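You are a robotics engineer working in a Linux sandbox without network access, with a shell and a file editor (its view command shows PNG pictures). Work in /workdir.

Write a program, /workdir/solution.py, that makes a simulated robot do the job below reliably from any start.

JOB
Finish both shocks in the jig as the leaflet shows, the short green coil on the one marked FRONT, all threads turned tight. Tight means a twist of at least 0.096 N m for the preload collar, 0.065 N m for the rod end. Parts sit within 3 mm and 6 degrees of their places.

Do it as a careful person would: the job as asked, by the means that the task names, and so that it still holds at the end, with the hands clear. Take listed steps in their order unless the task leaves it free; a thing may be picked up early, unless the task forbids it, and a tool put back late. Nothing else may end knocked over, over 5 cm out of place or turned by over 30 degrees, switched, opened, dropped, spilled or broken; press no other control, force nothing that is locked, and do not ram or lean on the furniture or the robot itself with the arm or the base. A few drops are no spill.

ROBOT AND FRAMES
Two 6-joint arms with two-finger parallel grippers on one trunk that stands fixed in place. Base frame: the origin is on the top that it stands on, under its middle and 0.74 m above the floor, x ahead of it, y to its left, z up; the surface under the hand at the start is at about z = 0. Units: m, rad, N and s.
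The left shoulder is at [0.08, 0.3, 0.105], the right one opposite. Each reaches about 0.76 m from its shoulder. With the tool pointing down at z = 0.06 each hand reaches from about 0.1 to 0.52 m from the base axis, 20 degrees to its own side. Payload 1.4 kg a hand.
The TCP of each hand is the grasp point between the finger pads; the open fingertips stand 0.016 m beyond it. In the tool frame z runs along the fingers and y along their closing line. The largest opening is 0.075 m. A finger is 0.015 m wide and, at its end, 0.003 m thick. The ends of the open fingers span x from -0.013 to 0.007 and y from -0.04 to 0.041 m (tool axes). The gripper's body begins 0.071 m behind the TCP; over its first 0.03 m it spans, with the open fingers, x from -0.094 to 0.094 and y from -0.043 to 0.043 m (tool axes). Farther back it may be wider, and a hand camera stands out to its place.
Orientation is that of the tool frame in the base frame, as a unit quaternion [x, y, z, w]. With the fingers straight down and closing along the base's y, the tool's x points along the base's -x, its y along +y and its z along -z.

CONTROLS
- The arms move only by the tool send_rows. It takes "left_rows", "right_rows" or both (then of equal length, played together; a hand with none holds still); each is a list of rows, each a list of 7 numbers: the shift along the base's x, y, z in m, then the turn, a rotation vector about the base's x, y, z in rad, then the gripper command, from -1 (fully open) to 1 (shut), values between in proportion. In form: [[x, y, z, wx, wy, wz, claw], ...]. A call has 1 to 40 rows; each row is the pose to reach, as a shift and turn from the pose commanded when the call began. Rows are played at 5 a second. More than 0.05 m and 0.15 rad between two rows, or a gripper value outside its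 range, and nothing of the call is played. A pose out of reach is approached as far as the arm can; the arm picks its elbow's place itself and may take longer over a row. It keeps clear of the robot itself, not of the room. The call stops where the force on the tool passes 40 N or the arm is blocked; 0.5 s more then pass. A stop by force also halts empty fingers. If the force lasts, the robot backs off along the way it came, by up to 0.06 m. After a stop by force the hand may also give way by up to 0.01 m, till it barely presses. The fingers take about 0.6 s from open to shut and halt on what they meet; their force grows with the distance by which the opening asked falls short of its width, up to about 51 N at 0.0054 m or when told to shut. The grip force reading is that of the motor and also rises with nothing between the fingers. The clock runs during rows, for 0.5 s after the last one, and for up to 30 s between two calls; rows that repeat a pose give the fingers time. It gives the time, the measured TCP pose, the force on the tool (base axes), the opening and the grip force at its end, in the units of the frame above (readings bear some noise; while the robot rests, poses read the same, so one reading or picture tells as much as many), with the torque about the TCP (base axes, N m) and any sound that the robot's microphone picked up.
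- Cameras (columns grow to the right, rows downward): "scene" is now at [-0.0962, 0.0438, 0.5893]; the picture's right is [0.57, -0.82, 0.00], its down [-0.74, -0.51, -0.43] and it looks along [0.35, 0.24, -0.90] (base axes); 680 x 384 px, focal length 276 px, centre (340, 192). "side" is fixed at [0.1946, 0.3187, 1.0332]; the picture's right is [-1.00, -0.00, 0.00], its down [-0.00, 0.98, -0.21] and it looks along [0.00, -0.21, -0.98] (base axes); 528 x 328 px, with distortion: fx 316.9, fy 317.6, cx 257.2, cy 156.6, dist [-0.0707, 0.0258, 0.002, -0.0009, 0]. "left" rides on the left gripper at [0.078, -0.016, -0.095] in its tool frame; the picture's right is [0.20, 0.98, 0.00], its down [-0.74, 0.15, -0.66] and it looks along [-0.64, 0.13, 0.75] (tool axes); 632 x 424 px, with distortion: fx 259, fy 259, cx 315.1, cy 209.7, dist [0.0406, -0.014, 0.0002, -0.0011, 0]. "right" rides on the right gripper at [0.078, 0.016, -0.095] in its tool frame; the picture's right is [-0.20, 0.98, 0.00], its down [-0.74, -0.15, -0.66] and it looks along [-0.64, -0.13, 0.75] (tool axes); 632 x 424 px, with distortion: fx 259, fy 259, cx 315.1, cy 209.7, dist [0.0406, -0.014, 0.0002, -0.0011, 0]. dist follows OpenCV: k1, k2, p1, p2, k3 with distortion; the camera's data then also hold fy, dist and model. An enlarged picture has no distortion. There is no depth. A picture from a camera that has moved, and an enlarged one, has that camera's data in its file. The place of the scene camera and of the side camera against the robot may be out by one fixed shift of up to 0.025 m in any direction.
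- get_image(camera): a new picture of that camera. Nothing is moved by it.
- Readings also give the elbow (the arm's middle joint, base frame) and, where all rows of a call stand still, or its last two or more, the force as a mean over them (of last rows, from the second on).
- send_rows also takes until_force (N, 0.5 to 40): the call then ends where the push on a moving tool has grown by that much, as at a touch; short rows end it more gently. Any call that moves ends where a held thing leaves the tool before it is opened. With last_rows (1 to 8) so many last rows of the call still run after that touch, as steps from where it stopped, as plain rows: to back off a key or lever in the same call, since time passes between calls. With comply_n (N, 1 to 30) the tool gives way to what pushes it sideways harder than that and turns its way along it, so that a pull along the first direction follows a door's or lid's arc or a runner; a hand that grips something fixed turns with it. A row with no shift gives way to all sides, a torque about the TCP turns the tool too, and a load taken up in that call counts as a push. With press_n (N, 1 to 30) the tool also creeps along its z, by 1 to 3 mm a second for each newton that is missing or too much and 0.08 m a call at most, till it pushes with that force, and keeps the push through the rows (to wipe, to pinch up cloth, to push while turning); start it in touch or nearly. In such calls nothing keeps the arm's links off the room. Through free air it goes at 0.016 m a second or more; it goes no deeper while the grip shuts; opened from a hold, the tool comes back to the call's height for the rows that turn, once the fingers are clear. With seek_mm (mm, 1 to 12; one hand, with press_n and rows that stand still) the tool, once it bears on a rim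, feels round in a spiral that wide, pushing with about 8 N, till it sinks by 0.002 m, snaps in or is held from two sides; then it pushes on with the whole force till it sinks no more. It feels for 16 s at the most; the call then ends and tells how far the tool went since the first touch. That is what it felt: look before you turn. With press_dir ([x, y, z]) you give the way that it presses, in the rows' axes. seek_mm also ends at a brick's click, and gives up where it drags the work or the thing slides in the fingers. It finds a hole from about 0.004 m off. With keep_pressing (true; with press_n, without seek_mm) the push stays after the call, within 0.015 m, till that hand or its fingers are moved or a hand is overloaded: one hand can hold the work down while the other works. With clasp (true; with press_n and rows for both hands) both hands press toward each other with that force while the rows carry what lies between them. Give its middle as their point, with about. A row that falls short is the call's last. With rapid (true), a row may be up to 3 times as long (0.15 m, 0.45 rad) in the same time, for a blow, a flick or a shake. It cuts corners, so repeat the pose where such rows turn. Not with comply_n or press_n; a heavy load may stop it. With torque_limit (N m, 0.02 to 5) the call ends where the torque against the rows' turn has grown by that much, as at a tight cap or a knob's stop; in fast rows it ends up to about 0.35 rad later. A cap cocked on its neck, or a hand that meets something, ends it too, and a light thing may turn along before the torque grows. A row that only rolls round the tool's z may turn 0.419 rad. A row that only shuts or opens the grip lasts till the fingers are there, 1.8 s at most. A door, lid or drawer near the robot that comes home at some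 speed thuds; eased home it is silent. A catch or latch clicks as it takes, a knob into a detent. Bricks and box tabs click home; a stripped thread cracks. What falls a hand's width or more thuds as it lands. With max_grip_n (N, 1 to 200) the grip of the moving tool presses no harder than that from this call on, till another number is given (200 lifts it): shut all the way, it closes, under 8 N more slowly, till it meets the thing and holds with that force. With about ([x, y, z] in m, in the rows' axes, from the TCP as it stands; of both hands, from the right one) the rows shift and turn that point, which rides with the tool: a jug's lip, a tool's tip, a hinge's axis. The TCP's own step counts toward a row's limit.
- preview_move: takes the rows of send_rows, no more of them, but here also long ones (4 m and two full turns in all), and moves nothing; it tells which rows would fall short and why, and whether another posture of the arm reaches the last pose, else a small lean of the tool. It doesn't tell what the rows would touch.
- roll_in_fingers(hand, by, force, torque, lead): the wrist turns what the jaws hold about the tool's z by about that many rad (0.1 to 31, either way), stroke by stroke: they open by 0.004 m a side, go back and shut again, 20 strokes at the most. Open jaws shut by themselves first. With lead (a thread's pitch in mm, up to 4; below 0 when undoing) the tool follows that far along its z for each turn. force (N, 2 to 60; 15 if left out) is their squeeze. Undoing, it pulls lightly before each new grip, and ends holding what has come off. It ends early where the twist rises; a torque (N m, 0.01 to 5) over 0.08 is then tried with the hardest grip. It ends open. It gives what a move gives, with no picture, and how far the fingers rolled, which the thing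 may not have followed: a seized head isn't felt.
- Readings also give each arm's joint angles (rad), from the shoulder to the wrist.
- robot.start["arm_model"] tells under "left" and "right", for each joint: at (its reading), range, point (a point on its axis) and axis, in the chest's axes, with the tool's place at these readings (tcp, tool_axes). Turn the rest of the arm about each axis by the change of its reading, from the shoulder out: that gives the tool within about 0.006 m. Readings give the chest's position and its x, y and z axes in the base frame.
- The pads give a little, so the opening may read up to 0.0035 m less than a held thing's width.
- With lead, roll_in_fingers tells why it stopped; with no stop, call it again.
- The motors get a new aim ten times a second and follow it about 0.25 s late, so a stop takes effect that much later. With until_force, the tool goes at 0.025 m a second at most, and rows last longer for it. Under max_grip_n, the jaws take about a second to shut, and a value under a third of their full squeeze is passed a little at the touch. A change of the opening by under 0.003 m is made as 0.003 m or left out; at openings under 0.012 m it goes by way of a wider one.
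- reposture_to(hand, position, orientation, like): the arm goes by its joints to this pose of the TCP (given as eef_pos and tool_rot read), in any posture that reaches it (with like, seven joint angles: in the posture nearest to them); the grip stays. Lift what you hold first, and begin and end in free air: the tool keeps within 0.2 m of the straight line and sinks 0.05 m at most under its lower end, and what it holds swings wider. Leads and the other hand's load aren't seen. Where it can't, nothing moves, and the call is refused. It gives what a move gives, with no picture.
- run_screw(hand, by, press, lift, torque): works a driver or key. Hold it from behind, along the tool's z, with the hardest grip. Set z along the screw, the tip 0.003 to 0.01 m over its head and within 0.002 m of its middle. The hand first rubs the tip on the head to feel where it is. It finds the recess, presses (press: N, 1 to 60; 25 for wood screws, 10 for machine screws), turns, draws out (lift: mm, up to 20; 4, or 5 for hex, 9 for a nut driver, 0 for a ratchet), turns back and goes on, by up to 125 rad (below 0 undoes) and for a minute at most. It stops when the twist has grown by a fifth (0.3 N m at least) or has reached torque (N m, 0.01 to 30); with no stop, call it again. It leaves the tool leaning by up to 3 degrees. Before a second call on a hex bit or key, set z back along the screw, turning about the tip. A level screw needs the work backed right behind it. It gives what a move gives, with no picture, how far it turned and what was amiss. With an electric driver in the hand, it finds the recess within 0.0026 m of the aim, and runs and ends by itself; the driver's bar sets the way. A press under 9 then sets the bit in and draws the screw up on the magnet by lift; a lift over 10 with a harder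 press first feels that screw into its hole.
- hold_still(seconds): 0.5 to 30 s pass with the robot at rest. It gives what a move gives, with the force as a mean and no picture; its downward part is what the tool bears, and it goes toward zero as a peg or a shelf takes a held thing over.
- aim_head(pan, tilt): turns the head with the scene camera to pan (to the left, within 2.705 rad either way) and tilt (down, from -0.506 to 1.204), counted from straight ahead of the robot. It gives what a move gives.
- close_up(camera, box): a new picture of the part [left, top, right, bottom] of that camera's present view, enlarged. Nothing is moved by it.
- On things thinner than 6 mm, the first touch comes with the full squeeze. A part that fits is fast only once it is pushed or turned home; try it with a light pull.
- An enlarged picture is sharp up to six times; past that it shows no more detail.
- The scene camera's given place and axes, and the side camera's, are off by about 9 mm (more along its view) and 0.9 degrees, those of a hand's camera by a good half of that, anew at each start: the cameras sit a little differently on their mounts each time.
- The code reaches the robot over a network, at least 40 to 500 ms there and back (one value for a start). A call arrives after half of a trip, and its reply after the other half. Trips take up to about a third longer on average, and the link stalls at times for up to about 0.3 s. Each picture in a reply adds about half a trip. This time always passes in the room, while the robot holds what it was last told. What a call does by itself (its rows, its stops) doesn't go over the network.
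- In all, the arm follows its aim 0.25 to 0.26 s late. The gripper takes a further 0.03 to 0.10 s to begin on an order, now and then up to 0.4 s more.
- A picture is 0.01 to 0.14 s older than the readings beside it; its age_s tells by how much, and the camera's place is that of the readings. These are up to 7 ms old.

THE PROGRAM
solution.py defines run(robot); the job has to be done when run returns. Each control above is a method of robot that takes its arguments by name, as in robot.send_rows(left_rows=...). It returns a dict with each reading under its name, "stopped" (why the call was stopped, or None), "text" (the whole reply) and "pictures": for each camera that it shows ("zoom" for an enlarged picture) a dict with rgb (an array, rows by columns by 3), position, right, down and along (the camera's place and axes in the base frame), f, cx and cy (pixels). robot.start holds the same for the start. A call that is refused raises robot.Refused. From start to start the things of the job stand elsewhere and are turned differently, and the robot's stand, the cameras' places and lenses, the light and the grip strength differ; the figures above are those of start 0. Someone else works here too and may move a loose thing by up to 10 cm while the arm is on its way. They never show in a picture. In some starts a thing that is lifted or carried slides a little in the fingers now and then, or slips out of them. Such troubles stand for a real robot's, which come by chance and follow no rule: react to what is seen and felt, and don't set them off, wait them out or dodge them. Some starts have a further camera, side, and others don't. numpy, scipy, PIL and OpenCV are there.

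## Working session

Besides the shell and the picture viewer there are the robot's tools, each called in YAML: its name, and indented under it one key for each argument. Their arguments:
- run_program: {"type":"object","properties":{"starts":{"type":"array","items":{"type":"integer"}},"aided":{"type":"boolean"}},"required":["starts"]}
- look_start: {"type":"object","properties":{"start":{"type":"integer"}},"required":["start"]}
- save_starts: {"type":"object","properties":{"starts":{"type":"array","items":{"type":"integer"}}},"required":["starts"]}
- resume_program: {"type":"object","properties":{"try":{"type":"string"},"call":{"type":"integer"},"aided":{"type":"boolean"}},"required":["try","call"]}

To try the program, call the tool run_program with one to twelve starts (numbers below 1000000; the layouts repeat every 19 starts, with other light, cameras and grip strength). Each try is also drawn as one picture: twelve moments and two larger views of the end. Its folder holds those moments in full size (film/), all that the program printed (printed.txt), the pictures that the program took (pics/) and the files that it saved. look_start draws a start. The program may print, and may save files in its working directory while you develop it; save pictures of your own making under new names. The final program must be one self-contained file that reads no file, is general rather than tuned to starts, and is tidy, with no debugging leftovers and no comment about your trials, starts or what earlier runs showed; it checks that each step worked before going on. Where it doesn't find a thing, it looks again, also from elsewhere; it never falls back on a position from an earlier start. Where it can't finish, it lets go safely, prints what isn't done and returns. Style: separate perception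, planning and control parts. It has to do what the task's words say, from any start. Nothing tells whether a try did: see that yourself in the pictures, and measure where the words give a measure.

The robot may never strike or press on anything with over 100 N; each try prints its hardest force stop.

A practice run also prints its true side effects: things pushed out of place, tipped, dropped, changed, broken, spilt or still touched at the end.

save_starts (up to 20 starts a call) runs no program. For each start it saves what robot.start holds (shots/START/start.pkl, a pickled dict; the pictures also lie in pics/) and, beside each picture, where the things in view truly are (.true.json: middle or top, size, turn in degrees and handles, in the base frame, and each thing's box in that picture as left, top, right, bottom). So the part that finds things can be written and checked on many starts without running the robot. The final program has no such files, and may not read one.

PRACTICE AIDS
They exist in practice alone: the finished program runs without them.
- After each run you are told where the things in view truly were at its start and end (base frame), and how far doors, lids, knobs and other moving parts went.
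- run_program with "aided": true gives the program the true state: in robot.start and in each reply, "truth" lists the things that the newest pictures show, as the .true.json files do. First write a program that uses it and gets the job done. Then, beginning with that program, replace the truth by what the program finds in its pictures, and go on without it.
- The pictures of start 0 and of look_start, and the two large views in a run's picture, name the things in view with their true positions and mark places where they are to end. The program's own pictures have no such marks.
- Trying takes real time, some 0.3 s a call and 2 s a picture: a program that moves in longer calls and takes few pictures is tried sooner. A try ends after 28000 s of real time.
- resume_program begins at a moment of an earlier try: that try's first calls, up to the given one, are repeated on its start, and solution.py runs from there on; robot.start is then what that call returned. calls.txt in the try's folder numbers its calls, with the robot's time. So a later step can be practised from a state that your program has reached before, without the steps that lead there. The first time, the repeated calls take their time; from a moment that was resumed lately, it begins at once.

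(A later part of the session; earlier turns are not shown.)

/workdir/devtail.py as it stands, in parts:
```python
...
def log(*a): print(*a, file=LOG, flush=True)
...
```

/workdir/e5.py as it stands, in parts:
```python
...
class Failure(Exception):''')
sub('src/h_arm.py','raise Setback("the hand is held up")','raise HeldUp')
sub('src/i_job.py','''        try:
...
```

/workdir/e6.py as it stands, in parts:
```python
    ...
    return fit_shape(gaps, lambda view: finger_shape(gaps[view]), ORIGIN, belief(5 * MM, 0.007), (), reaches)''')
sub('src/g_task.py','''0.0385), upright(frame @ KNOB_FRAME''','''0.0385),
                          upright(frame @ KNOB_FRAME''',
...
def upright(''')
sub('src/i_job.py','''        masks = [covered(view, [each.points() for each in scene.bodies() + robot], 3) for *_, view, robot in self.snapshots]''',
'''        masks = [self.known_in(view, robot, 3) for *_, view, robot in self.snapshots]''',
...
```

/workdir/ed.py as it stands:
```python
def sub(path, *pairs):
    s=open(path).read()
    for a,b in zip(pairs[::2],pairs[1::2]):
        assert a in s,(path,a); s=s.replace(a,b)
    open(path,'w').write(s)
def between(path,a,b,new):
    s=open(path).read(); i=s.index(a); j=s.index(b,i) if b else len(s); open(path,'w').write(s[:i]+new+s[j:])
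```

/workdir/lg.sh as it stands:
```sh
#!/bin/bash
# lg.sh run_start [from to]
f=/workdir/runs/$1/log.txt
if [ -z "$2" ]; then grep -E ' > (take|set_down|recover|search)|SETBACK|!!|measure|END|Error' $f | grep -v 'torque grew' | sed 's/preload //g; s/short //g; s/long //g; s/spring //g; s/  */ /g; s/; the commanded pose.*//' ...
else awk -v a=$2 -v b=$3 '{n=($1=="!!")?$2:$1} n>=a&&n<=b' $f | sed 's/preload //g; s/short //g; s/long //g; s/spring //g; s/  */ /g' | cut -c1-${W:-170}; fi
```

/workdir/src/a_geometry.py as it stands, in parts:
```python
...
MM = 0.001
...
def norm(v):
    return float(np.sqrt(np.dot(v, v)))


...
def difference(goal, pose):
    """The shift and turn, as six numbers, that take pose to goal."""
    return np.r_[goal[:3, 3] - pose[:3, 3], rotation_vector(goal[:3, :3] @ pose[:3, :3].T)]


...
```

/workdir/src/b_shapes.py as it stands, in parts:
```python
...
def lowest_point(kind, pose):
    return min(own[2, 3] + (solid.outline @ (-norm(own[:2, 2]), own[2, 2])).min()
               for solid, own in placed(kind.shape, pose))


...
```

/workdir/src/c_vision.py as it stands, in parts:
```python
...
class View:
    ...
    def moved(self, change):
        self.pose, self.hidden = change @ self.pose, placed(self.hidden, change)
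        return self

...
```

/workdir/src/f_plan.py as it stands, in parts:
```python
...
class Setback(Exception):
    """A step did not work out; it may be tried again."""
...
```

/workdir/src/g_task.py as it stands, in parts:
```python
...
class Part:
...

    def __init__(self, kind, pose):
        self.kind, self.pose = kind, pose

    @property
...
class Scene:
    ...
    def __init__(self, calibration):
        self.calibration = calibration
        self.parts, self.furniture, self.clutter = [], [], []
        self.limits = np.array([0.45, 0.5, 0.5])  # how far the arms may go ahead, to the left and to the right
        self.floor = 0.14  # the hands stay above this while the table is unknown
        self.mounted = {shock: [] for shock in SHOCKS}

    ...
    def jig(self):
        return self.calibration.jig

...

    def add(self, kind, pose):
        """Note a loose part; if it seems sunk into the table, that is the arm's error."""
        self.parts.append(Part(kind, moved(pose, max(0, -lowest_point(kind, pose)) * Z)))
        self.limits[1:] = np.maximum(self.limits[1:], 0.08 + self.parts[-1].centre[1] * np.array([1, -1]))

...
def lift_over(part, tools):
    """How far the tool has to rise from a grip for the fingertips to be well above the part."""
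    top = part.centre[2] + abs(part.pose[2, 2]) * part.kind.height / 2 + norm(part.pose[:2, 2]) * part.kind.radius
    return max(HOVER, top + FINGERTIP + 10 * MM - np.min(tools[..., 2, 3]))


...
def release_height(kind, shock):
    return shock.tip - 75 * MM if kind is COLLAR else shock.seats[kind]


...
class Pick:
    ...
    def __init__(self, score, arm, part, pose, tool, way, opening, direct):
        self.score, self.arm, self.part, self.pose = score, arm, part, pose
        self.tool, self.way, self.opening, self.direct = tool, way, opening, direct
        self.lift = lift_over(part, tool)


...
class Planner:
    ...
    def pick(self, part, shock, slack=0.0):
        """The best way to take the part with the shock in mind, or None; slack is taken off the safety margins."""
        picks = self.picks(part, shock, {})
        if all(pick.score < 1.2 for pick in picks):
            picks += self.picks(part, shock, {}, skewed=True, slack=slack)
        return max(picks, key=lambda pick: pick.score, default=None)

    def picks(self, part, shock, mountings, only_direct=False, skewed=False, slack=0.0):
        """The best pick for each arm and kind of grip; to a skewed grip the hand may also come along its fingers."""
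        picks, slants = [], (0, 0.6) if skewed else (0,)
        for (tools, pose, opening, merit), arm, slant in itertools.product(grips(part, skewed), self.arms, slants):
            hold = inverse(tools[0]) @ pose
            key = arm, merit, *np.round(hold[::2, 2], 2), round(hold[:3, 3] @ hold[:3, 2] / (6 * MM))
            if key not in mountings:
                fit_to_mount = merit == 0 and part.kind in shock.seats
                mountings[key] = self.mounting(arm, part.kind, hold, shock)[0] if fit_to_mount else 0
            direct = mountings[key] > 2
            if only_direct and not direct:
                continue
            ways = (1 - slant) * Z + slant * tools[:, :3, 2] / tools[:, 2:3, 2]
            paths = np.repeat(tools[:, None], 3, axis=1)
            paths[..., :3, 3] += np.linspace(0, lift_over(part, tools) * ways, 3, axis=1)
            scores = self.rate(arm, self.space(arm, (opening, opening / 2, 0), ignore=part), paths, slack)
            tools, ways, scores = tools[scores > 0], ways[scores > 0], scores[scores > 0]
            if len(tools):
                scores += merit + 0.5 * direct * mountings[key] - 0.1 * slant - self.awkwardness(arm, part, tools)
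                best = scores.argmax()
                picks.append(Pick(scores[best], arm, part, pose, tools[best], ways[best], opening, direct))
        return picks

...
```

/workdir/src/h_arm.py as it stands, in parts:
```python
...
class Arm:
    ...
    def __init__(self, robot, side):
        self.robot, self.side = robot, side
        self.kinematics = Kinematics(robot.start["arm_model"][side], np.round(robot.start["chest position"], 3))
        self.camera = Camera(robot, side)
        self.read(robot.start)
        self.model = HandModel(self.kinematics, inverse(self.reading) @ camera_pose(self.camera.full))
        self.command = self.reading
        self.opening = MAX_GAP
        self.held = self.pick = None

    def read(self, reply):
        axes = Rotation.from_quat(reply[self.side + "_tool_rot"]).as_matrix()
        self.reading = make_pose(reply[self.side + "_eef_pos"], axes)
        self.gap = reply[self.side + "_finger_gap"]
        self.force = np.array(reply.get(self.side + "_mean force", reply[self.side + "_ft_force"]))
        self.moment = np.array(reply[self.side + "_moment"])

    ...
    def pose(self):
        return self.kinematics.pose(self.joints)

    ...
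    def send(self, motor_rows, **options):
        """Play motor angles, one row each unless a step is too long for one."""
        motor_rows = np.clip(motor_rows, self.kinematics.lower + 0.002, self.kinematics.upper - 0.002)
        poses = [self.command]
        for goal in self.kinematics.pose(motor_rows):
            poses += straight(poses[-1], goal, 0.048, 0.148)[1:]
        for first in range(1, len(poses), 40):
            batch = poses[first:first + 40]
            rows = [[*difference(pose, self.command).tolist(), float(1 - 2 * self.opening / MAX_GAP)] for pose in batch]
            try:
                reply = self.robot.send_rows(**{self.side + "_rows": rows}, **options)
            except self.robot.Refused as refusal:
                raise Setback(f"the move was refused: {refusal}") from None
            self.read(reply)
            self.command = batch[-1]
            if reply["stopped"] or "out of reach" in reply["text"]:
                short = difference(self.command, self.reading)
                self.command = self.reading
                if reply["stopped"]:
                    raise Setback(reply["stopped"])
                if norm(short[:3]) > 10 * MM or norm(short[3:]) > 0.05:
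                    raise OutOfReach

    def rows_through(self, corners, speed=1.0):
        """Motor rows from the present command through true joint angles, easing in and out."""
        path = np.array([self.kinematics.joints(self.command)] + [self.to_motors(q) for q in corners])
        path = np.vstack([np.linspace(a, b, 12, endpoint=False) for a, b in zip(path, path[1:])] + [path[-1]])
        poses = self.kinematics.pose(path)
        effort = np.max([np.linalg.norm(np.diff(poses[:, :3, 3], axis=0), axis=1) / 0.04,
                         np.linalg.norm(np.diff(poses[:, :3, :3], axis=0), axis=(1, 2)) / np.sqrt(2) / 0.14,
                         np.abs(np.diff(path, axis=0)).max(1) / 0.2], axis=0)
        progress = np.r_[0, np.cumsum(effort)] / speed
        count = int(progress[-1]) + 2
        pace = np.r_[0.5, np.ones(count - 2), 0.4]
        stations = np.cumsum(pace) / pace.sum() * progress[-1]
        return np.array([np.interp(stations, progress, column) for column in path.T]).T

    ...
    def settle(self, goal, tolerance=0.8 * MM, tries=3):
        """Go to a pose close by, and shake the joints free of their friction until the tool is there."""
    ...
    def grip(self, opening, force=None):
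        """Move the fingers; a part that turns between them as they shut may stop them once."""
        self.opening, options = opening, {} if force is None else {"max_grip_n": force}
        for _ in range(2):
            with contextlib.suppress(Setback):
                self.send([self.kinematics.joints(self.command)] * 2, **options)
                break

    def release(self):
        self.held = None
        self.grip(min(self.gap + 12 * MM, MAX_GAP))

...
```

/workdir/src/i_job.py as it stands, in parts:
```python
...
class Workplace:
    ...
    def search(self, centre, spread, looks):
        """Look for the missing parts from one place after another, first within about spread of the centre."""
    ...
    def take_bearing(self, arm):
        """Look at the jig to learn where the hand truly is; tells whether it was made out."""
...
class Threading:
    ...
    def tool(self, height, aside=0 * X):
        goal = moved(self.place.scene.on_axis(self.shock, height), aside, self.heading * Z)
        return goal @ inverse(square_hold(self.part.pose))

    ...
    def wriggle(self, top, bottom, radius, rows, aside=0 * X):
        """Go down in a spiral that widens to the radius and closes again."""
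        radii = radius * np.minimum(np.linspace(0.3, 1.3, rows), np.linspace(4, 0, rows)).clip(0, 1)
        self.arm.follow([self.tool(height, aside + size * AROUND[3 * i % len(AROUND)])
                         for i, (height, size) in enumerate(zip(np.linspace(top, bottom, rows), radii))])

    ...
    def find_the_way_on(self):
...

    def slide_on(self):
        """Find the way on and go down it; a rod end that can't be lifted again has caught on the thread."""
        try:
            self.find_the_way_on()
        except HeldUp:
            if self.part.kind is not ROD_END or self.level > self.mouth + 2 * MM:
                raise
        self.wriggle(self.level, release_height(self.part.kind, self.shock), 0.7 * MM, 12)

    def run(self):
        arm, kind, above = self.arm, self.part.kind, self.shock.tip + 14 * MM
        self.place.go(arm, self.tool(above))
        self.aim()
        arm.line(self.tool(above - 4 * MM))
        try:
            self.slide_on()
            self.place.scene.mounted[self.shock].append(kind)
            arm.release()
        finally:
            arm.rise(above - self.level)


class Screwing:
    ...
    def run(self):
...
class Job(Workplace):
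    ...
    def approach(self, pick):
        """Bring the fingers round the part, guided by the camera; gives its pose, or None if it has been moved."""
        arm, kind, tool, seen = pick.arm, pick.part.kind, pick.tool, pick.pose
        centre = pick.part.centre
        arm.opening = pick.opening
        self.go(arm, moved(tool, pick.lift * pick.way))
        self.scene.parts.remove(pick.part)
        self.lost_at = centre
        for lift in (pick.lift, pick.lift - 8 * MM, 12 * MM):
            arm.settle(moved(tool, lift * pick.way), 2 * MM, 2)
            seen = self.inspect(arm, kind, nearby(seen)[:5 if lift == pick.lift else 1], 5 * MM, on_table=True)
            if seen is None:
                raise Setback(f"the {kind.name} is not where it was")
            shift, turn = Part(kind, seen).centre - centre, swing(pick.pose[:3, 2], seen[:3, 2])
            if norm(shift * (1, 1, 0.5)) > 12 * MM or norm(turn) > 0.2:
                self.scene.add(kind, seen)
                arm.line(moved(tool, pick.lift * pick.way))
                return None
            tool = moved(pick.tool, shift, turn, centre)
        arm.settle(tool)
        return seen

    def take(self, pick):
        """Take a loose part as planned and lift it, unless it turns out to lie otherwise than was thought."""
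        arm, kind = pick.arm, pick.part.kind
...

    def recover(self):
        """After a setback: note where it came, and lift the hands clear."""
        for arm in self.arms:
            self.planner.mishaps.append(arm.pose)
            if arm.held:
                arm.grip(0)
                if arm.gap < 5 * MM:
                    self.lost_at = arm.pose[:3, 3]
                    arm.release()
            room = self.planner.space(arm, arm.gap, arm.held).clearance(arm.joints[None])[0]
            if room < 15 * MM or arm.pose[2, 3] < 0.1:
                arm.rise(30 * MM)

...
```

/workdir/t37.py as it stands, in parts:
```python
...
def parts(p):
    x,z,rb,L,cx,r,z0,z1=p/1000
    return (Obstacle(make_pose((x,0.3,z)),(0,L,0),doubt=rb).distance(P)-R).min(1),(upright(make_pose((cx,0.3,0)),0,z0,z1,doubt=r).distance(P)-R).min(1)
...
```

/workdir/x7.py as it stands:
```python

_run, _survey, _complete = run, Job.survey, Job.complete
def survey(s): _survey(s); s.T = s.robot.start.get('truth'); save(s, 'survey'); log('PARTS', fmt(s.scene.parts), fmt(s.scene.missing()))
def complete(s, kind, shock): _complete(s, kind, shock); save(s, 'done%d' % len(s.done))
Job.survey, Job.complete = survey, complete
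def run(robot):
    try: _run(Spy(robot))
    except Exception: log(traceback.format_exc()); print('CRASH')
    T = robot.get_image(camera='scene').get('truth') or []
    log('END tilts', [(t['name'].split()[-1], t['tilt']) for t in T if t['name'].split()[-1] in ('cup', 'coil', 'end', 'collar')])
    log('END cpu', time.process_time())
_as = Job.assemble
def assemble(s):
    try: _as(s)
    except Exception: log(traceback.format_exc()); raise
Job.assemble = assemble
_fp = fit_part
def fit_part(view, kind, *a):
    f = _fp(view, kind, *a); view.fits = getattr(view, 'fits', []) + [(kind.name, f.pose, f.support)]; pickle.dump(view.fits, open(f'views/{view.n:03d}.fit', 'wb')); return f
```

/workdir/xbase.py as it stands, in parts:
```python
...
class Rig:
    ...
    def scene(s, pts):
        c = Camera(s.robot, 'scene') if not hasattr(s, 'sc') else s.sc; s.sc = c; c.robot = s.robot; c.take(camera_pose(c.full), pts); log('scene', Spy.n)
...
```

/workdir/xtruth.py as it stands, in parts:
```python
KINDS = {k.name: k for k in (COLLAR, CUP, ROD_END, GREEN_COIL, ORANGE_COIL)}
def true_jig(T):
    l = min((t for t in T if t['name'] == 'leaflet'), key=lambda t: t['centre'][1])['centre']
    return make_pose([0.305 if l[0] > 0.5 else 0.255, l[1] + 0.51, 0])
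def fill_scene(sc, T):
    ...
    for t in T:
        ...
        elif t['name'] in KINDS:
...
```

```bash
cd /workdir && python3 - <<'E'
import re,glob,numpy as np
lags=[];n=0
for f in sorted(glob.glob('runs/03[4-8]_*/log.txt')):
    for l in open(f):
        m=re.search(r'follow +-> lag \[([^\]]*)\]',l)
        if m:
            v=np.array(m.group(1).split(),float);n+=1
            if v[2]<-6: lags.append((f[5:16],l.split()[0],float(v[2])))
print(n,lags)
E
W=170 ./lg.sh 038_start57 | tail -12; cat src/d_calib.py
```

```text
5237 [('034_start44', '102', -16.6), ('034_start44', '107', -7.2), ('034_start44', '132', -6.6), ('034_start44', '281', -6.3), ('034_start44', '381', -6.1), ('034_start44', '399', -8.1), ('034_start44', '431', -13.2), ('034_start44', '464', -12.9), ('034_start44', '527', -7.7), ('034_start44', '534', -6.1), ('034_start44', '547', -7.3), ('034_start44', '560', -9.6), ('034_start44', '569', -8.6), ('034_start44', '674', -7.0), ('034_start44', '690', -12.0), ('034_start44', '698', -6.7), ('034_start44', '710', -6.8), ('034_start45', '101', -10.1), ('034_start45', '199', -6.5), ('034_start45', '347', -12.0), ('034_start45', '381', -6.8), ('034_start45', '414', -9.4), ('034_start45', '544', -6.9), ('034_start49', '98', -9.4), ('034_start49', '185', -6.2), ('034_start49', '199', -7.4), ('034_start49', '217', -10.5), ('034_start49', '360', -9.1), ('034_start49', '391', -10.4), ('034_start49', '476', -6.4), ('034_start49', '622', -6.9), ('034_start50', '111', -6.4), ('034_start50', '266', -8.6), ('034_start50', '438', -9.8), ('034_start50', '515', -8.2), ('034_start50', '545', -11.2), ('034_start50', '560', -7.3), ('034_start50', '643', -16.9), ('034_start50', '645', -11.9), ('034_start50', '657', -15.4), ('034_start50', '663', -15.0), ('034_start51', '186',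 -7.1), ('034_start51', '203', -14.7), ('034_start51', '225', -7.5), ('034_start51', '356', -9.1), ('034_start51', '375', -7.3), ('034_start51', '393', -7.9), ('034_start51', '427', -9.2), ('034_start51', '553', -11.9), ('034_start51', '586', -6.8), ('034_start51', '633', -8.2), ('034_start51', '678', -10.4), ('034_start52', '106', -6.5), ('034_start53', '131', -10.5), ('034_start53', '232', -6.2), ('034_start53', '247', -15.7), ('034_start53', '421', -10.8), ('034_start53', '442', -7.2), ('034_start53', '507', -8.6), ('034_start53', '576', -8.0), ('034_start53', '686', -6.3), ('034_start53', '729', -8.1), ('034_start54', '106', -9.6), ('034_start54', '193', -7.6), ('034_start54', '408', -9.4), ('034_start54', '437', -8.3), ('034_start54', '655', -7.4), ('034_start54', '702', -31.2), ('034_start54', '716', -7.4), ('034_start54', '744', -17.6), ('034_start54', '746', -17.4), ('034_start54', '756', -9.5), ('034_start54', '762', -9.3), ('034_start55', '203', -16.1), ('034_start55', '373', -8.0), ('034_start55', '402', -7.8), ('034_start55', '431', -7.3), ('034_start55', '465', -7.5), ('034_start55', '553', -10.1), ('036_start50', '231', -6.8), ('036_start50', '248', -7.7), ('036_start50', '375', -9.9), ('036_start50', '479', -8.2), ('036_start50', '511', -10.7), ('036_start50', '523', -8.4), ('036_start50', '530', -7.3), ('036_start50', '614', -12.3), ('036_start50', '617', -7.4), ('036_start50', '638', -6.6), ('036_start52', '324', -7.7), ('036_start52', '381', -11.7), ('036_start52', '454', -10.6), ('036_start52', '485', -9.5), ('036_start52', '602', -7.2), ('036_start54', '112', -7.5), ('036_start54', '321', -6.1), ('036_start54', '338', -10.6), ('036_start54', '365', -7.3), ('036_start54', '409', -9.3), ('036_start54', '477', -9.2), ('036_start54', '607', -7.7), ('036_start54',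 '626', -7.4), ('036_start54', '639', -6.2), ('036_start58', '118', -7.7), ('036_start58', '232', -8.5), ('036_start58', '387', -10.7), ('036_start58', '422', -13.8), ('036_start58', '466', -9.5), ('036_start58', '509', -9.4), ('036_start58', '609', -11.4), ('036_start58', '634', -6.6), ('036_start59', '239', -6.2), ('036_start59', '320', -9.1), ('036_start59', '464', -8.1), ('036_start59', '559', -6.2), ('036_start59', '571', -7.1), ('036_start59', '583', -6.3), ('036_start60', '113', -8.6), ('036_start60', '216', -6.5), ('036_start60', '322', -12.1), ('036_start60', '349', -7.6), ('036_start60', '363', -10.5), ('036_start60', '389', -7.8), ('036_start60', '419', -8.2), ('036_start60', '451', -10.1), ('036_start60', '483', -6.9), ('036_start60', '495', -7.6), ('036_start60', '619', -7.9), ('036_start61', '103', -10.9), ('036_start61', '199', -10.7), ('036_start61', '274', -6.1), ('036_start61', '290', -12.4), ('036_start61', '398', -12.1), ('036_start61', '432', -9.2), ('036_start61', '568', -6.7), ('036_start62', '100', -9.6), ('036_start62', '371', -13.8), ('036_start62', '396', -7.3), ('036_start62', '596', -9.5), ('036_start62', '607', -12.3), ('036_start62', '611', -18.9), ('036_start62', '613', -14.0), ('036_start62', '635', -10.8), ('036_start66', '105', -6.4), ('036_start66', '223', -10.1), ('036_start66', '249', -6.3), ('036_start66', '256', -6.1), ('036_start66', '379', -6.4), ('036_start66', '409', -7.3), ('036_start66', '437', -7.2), ('036_start66', '469', -11.7), ('036_start66', '489', -8.7), ('036_start66', '522', -6.1), ('036_start66', '615', -8.4), ('036_start66', '628', -7.7), ('036_start67', '126', -7.6), ('036_start67', '227', -9.8), ('036_start67', '334', -9.7), ('036_start67', '341', -6.5), ('036_start67', '353', -7.7), ('036_start67', '388', -12.9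), ('036_start67', '423', -7.2), ('036_start67', '499', -7.5), ('036_start67', '587', -12.9), ('038_start50', '107', -7.1), ('038_start50', '271', -7.0), ('038_start50', '506', -9.4), ('038_start50', '538', -9.9), ('038_start50', '664', -7.5), ('038_start57', '117', -7.6), ('038_start57', '217', -13.7), ('038_start57', '295', -9.2), ('038_start57', '387', -7.7), ('038_start57', '447', -9.9), ('038_start57', '461', -10.8), ('038_start57', '468', -12.7), ('038_start57', '539', -10.5), ('038_start63', '120', -13.8), ('038_start63', '274', -6.6), ('038_start63', '377', -6.8), ('038_start63', '464', -12.5), ('038_start63', '522', -6.2), ('038_start63', '541', -6.8), ('038_start63', '577', -7.6), ('038_start63', '672', -34.4), ('038_start63', '677', -31.0), ('038_start63', '680', -31.0), ('038_start63', '683', -31.0), ('038_start63', '686', -31.4), ('038_start63', '689', -30.8), ('038_start63', '692', -30.8), ('038_start63', '695', -30.7), ('038_start63', '698', -28.8), ('038_start63', '701', -27.8), ('038_start63', '723', -12.9), ('038_start63', '757', -6.5), ('038_start63', '764', -8.6), ('038_start64', '102', -11.0), ('038_start64', '188', -6.1), ('038_start64', '203', -6.3), ('038_start64', '351', -8.7), ('038_start64', '384', -8.2), ('038_start64', '414', -9.9), ('038_start64', '581', -6.6), ('038_start64', '603', -9.4), ('038_start65', '136', -11.8), ('038_start65', '229', -15.7), ('038_start65', '249', -15.4), ('038_start65', '315', -6.1), ('038_start65', '335', -9.1), ('038_start65', '398', -10.1), ('038_start65', '433', -11.1), ('038_start65', '464', -6.1), ('038_start65', '477', -9.3), ('038_start65', '572', -8.1), ('038_start68', '109', -12.2), ('038_start68', '114', -6.2), ('038_start68', '208', -8.2), ('038_start68', '349', -10.2), ('038_start68', '381', -11.9), ('038_start68',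 '449', -6.4), ('038_start68', '563', -6.3), ('038_start68', '574', -6.4), ('038_start69', '103', -12.9), ('038_start69', '108', -7.2), ('038_start69', '242', -6.8), ('038_start69', '386', -8.9), ('038_start69', '456', -6.6), ('038_start69', '489', -8.2), ('038_start69', '520', -12.3), ('038_start69', '532', -6.8), ('038_start69', '650', -6.4), ('038_start70', '117', -7.5), ('038_start70', '182', -6.9), ('038_start70', '199', -9.9), ('038_start70', '206', -7.2), ('038_start70', '219', -6.9), ('038_start70', '358', -10.3), ('038_start70', '374', -6.6), ('038_start70', '398', -7.9), ('038_start70', '428', -10.1), ('038_start70', '494', -7.3), ('038_start70', '509', -11.8), ('038_start70', '525', -7.0), ('038_start70', '615', -10.9), ('038_start70', '647', -9.3), ('038_start72', '216', -15.5), ('038_start72', '243', -10.7), ('038_start72', '402', -10.5), ('038_start72', '422', -6.3), ('038_start72', '438', -6.1), ('038_start72', '490', -9.6), ('038_start72', '547', -7.6), ('038_start72', '583', -7.4), ('038_start72', '671', -8.2), ('038_start72', '692', -8.5), ('038_start72', '705', -7.1), ('038_start75', '105', -9.3), ('038_start75', '122', -6.9), ('038_start75', '133', -7.7), ('038_start75', '140', -6.8), ('038_start75', '226', -7.4), ('038_start75', '254', -6.8), ('038_start75', '262', -6.7), ('038_start75', '356', -6.4), ('038_start75', '370', -12.1), ('038_start75', '486', -8.5), ('038_start75', '528', -6.8), ('038_start75', '553', -8.7)]
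 482 SETBACK in stroke: the rod end is not on its thread
 485 SETBACK in run: the rod end is not on its thread
 485 SETBACK in tighten: the rod end is not on its thread
 485 > recover t=946
 503 measure rod end FRONT -> None
 503 > search [0.31 0.16 0. ] 0.1200 8 t=976
 526 > take Pick(left rod end<[415.1 73.3 7.5] z[-0.95 0.29 -0.13]> 1.92 th-67 w23 True) t=1026
 637 measure rod end FRONT -> 0.0014
 637 > search [0.31 0.12 0. ] 0.4000 30 t=1308
 if self.advance(kind, shock) and self.confirm(kind, shock, felt=kind is ROD_END):
END tilts [('coil', 0), ('cup', 0), ('coil', 0), ('cup', 0), ('collar', 0), ('end', 86), ('collar', 0), ('end', 0)]
END cpu 102.689074786

# =============================================================================
# Perception: where the hands and their cameras truly are
# =============================================================================

LINK_MASSES = np.array([0, 1.4, 1.0, 0.47, 0.4, 0.7])


class HandModel:
    """One arm's errors: its camera's mount (6), its joints' zeros (6) and their sag under gravity (6)."""

    SPREAD = np.r_[[5 * MM] * 3, [0.4 * DEG] * 3, np.array([1, 1, 1, 2.5, 2.5, 2.5]) * DEG,
                   np.array([0.01, 0.02, 0.02, 0.15, 0.15, 0.01]) * DEG]
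    EXPECTED = np.r_[np.zeros(12), np.array([0, 0.035, 0.02, 0.55, 0.62, 0]) * DEG]
    PLAY = np.array([1.5, 1.0, 1.0, 2.0, 2.5, 2.5]) / 1000

    def __init__(self, kinematics, mount):
        self.kinematics, self.nominal_mount = kinematics, mount
        self.errors = self.EXPECTED.copy()
        self.play = np.zeros(6)

    @property
    def mount(self):
        return moved(self.nominal_mount, self.errors[:3], self.errors[3:6])

    def gravity_torques(self, q):
        tool, points, axes = self.kinematics.links(q)
        centres = np.vstack([(points[:4] + points[1:5]) / 2, points[4:] + np.outer((0.02, 0.07), tool[:3, 2])])
        levers = np.triu(np.tile(LINK_MASSES, (6, 1)))
        levers = levers @ centres - levers.sum(1)[:, None] * points
        return 9.81 * (axes[:, 1] * levers[:, 0] - axes[:, 0] * levers[:, 1])

    def offsets(self, q):
        """The true joint angles less the read ones."""
        return self.errors[6:12] + self.errors[12:] * self.gravity_torques(q) + self.play

    def camera(self, q):
        return self.kinematics.pose(q + self.offsets(q)) @ self.mount

    def sensitivity(self, q, about):
        """The camera's shift (taken at the point about) and turn for a change in each of the errors."""
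        true = q + self.offsets(q)
        tool, joints = self.kinematics.pose(true), self.kinematics.jacobian(true, about)
        axes, lever = tool[:3, :3], about - (tool @ self.mount)[:3, 3]
        mount = np.block([[axes, -skew(lever) @ axes], [0 * axes, axes]])
        return np.c_[mount, joints, joints * self.gravity_torques(q)]


class Calibration:
    """Fits both arms' errors and the jig's place to every sighting of the jig and of the fingers."""

    def __init__(self, hands):
        self.hands = hands
        self.jig = None
        self.sightings = []
        self.mounts = {}

    def add_fingers(self, hand, fit):
        """fit is that of the fingers in the tool's frame, seen from the nominal mount."""
        mount = inverse(fit.pose) @ hand.nominal_mount
        to_origin = np.block([[np.eye(3), skew(mount[:3, 3])], [np.zeros((3, 3)), np.eye(3)]])
        hand.errors[:6] = difference(mount, hand.nominal_mount)
        self.mounts[hand] = hand.errors[:6].copy(), to_origin.T @ fit.information @ to_origin

    def add_jig(self, hand, q, camera, fit):
        if self.jig is None:
            self.jig = make_pose(fit.pose[:3, 3] * (1, 1, 0))
        noise = np.linalg.inv(fit.information + np.eye(6)) + np.diag([0.1 * MM] * 3 + [0.03 * DEG] * 3) ** 2
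        self.sightings = [s for s in self.sightings if s[0] is not hand or np.abs(s[1] - q).max() > 0.05]
        self.sightings.append((hand, q, inverse(camera) @ fit.pose, noise))
        plays = [each.play for each in self.hands]
        for each in self.hands:
            each.play = np.zeros(6)
        for _ in range(3 if len(self.sightings) < 10 else 1):
            self.improve()
        residual, slope, covariance = self.compare(*self.sightings[-1])
        for each, play in zip(self.hands, plays):
            each.play = play
        hand.play = hand.PLAY ** 2 * (slope[:, 6:12].T @ np.linalg.solve(covariance, residual))

    def compare(self, hand, q, seen, noise):
        slope = hand.sensitivity(q, self.jig[:3, 3])
        covariance = noise + slope[:, 6:12] * hand.PLAY ** 2 @ slope[:, 6:12].T
        return difference(self.jig, hand.camera(q) @ seen), slope, covariance

    def improve(self):
        """One Gauss-Newton step; the unknowns are the jig's x, y and heading, then each hand's errors."""
        size = len(HandModel.SPREAD)
        first = {hand: 3 + size * i for i, hand in enumerate(self.hands)}
        normal = np.diag(np.r_[1.0, 1.0, 1.0, np.tile(HandModel.SPREAD ** -2, len(self.hands))])
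        gradient = normal @ np.concatenate([np.zeros(3)] + [hand.EXPECTED - hand.errors for hand in self.hands])
        for hand, (errors, information) in self.mounts.items():
            block = slice(first[hand], first[hand] + 6)
            normal[block, block] += information
            gradient[block] += information @ (errors - hand.errors[:6])
        for hand, *sighting in self.sightings:
            residual, slope, covariance = self.compare(hand, *sighting)
            jacobian = np.zeros((6, len(normal)))
            jacobian[(0, 1, 5), (0, 1, 2)] = -1
            jacobian[:, first[hand]:first[hand] + size] = slope
            weight = np.linalg.inv(covariance)
            if len(self.sightings) >= 10:
                weight /= np.sqrt(1 + residual @ weight @ residual / 40)
            normal += jacobian.T @ weight @ jacobian
            gradient += jacobian.T @ weight @ residual
        step = np.linalg.solve(normal, gradient)
        self.jig = moved(self.jig, (*step[:2], 0), step[2] * Z)
        for hand in self.hands:
            hand.errors += step[first[hand]:first[hand] + size]
```

```bash
cd /workdir && W=200 ./lg.sh 034_start54 696 706; W=200 ./lg.sh 034_start44 100 104;  W=200 ./lg.sh 038_start72 214 218
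```

```text
 697 fit_part rod end -> Fit(0.85,145,<[121.2 -68.4 9.9] z[ 0.57 0.8 -0.19]>)
 697 check_hold right -> rod end<[19.2 -0.2 6.8] z[-0.95 0.02 0.31]>([0.131, -0.054, 0.006], 146.0, 100, {'f
 699 settle -> [ 6.8 16.6 -8.4 4.6 -1.7 1.4]
 700 follow -> lag [ 6.6 16.7 -2. ] j[ -5 24 -27 105 -9 24] F[ 3.4 0.8 25.8] M[-0.23 -0.14 0.05] gap 13.3 part <[118.9 -69.5 4.9] z[ 0.57 0.8 -0.17]>
 702 follow -> lag [ -6.9 -12.8 -31.2] j[ -6 -29 -105 94 9 5] F[0.1 1. 1.5] M[ 0.02 -0.03 0. ] gap 25.4
 702 > take Pick(left rod end<[118.9 -69.5 7.9] z[ 0.58 0.8 -0.14]> 3.91 th-59 w23 True) t=1483
 705 settle -> [ 1. -0.6 0.8 -0.2 -0.1 0.6]
 706 fit_part rod end -> Fit(0.74,130,<[128.6 -66.8 12. ] z[ 0.46 0.87 -0.16]>)
 100 settle -> [-1.2 1.5 1.5 0.2 -0.1 0. ]
 102 follow -> lag [ -0.8 -3.6 -16.6] j[ 1 -24 -16 10 2 1] F[ 0.1 0.4 -1.5] M[ 0.01 0. -0.01] gap 28.0 part <[196. 210.1 20.4] z[-0.02 0.04 1. ]>
 103 fit_part collar -> Fit(0.62,128,<[195.9 211. 20. ] z[-0.01 0.03 1. ]>)
 103 check_hold right -> collar<[ 8.8 -0.6 18.4] z[-0.63 -0.01 -0.78]>([0.177, 0.209, 0.023], -9.0, 2, {'foot_
 103 > run t=134
 214 settle -> [-0.4 0.8 0.6 0.2 -0.2 0.2]
 216 follow -> lag [ 0.5 -3.4 -15.5] j[ 4 -21 -15 9 5 1] F[ 0.1 -0.3 -1.2] M[0.03 0.02 0.01] gap 27.7 part <[180.2 242.5 26.2] z[ 0.01 -0.02 1. ]>
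 217 fit_part collar -> Fit(0.68,147,<[181. 242.5 26.5] z[0.01 0.01 1. ]>)
 217 check_hold right -> collar<[ 9.8 -1.1 15.9] z[-0.78 -0. -0.62]>([0.187, 0.232, 0.027], -82.0, 1, {'foot
 217 > run t=400
```

```bash
cd /workdir && python3 - <<'E'
exec(open('ed.py').read())
sub('src/g_task.py','''(opening, opening / 2, 0), ignore=part)''','''(opening, 5 * MM), ignore=part)''',
'''    def __init__(self, kind, pose):
        self.kind, self.pose = kind, pose
''','''    def __init__(self, kind, pose, seen_closely=False):
        self.kind, self.pose, self.seen_closely = kind, pose, seen_closely
''',
'''    def add(self, kind, pose):
''','''    def add(self, kind, pose, seen_closely=False):
''',
'''max(0, -lowest_point(kind, pose)) * Z)))''','''max(0, -lowest_point(kind, pose)) * Z), seen_closely))''',
'''if all(pick.score < 1.2 for pick in picks):''','''if all(pick.is_cramped for pick in picks):''',
'''        self.lift = lift_over(part, tool)
''','''        self.lift, self.is_cramped = lift_over(part, tool), score < 1.2
''')
sub('src/h_arm.py','''        self.held = self.pick = None
''','''        self.held = self.pick = None
        self.is_caught = False
''')
between('src/h_arm.py','''            if reply["stopped"] or "out of reach" in reply["text"]:''','''    def rows_through''','''            self.check(reply)

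    def check(self, reply):
        """Make sure that the arm has followed its command; if not, it is to stay where it is."""
        short = difference(self.command, self.reading)
        self.is_caught = not reply["stopped"] and short[2] > 22 * MM and self.force[2] < -5
        if reply["stopped"] or self.is_caught:
            self.command = self.reading
            raise Setback(reply["stopped"] or "the hand is caught on something")
        if "out of reach" in reply["text"]:
            self.command = self.reading
            if norm(short[:3]) > 10 * MM or norm(short[3:]) > 0.05:
                raise OutOfReach

''')
between('src/i_job.py','''    def slide_on(self):''','''    def run(self):
        arm, kind, above''','')
sub('src/i_job.py','''            self.slide_on()
''','''            self.find_the_way_on()
            self.wriggle(self.level, release_height(kind, self.shock), 0.7 * MM, 12)
''',
'''        self.scene.parts.remove(pick.part)
        self.lost_at = centre
''','''        self.scene.parts.remove(pick.part)
        self.lost_at = centre
        by_the_jig = pick.is_cramped and norm(centre - self.scene.jig[:3, 3]) < 0.11 and self.take_bearing(arm)
        leeway = 1 * MM if by_the_jig and not pick.part.seen_closely else 12 * MM
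''',
'''> 12 * MM or norm(turn) > 0.2:
                self.scene.add(kind, seen)''','''> leeway or norm(turn) > 0.2:
                self.scene.add(kind, seen, seen_closely=True)''',
'''        arm.settle(tool)
        return seen
''','''        arm.settle(tool)
        if arm.pose[2, 3] > tool[2, 3] + 4.5 * MM:
            raise HeldUp
        return seen
''',
'''gives its pose, or None if it has been moved."""''','''gives its pose, or None if it needs a new plan."""''')
between('src/i_job.py','''    def recover(self):''','''            room = self.planner''','''    def recover(self):
        """After a setback: note where it came, let go of what is gone or won't come along, and lift the hands."""
        for arm in self.arms:
            self.planner.mishaps.append(arm.pose)
            if arm.held and not arm.is_caught:
                arm.grip(0)
            if arm.held and (arm.is_caught or arm.gap < 5 * MM):
                self.lost_at = (arm.pose @ arm.held.pose)[:3, 3]
                arm.release()
''')
E
grep -n "HeldUp" src/*.py; awk 'length>120' src/*.py; ./mk.sh xtruth.py xjob.py x7.py
```

```text
src/f_plan.py:18:class HeldUp(Setback):
src/h_arm.py:172:            raise HeldUp
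src/i_job.py:401:            raise HeldUp
```

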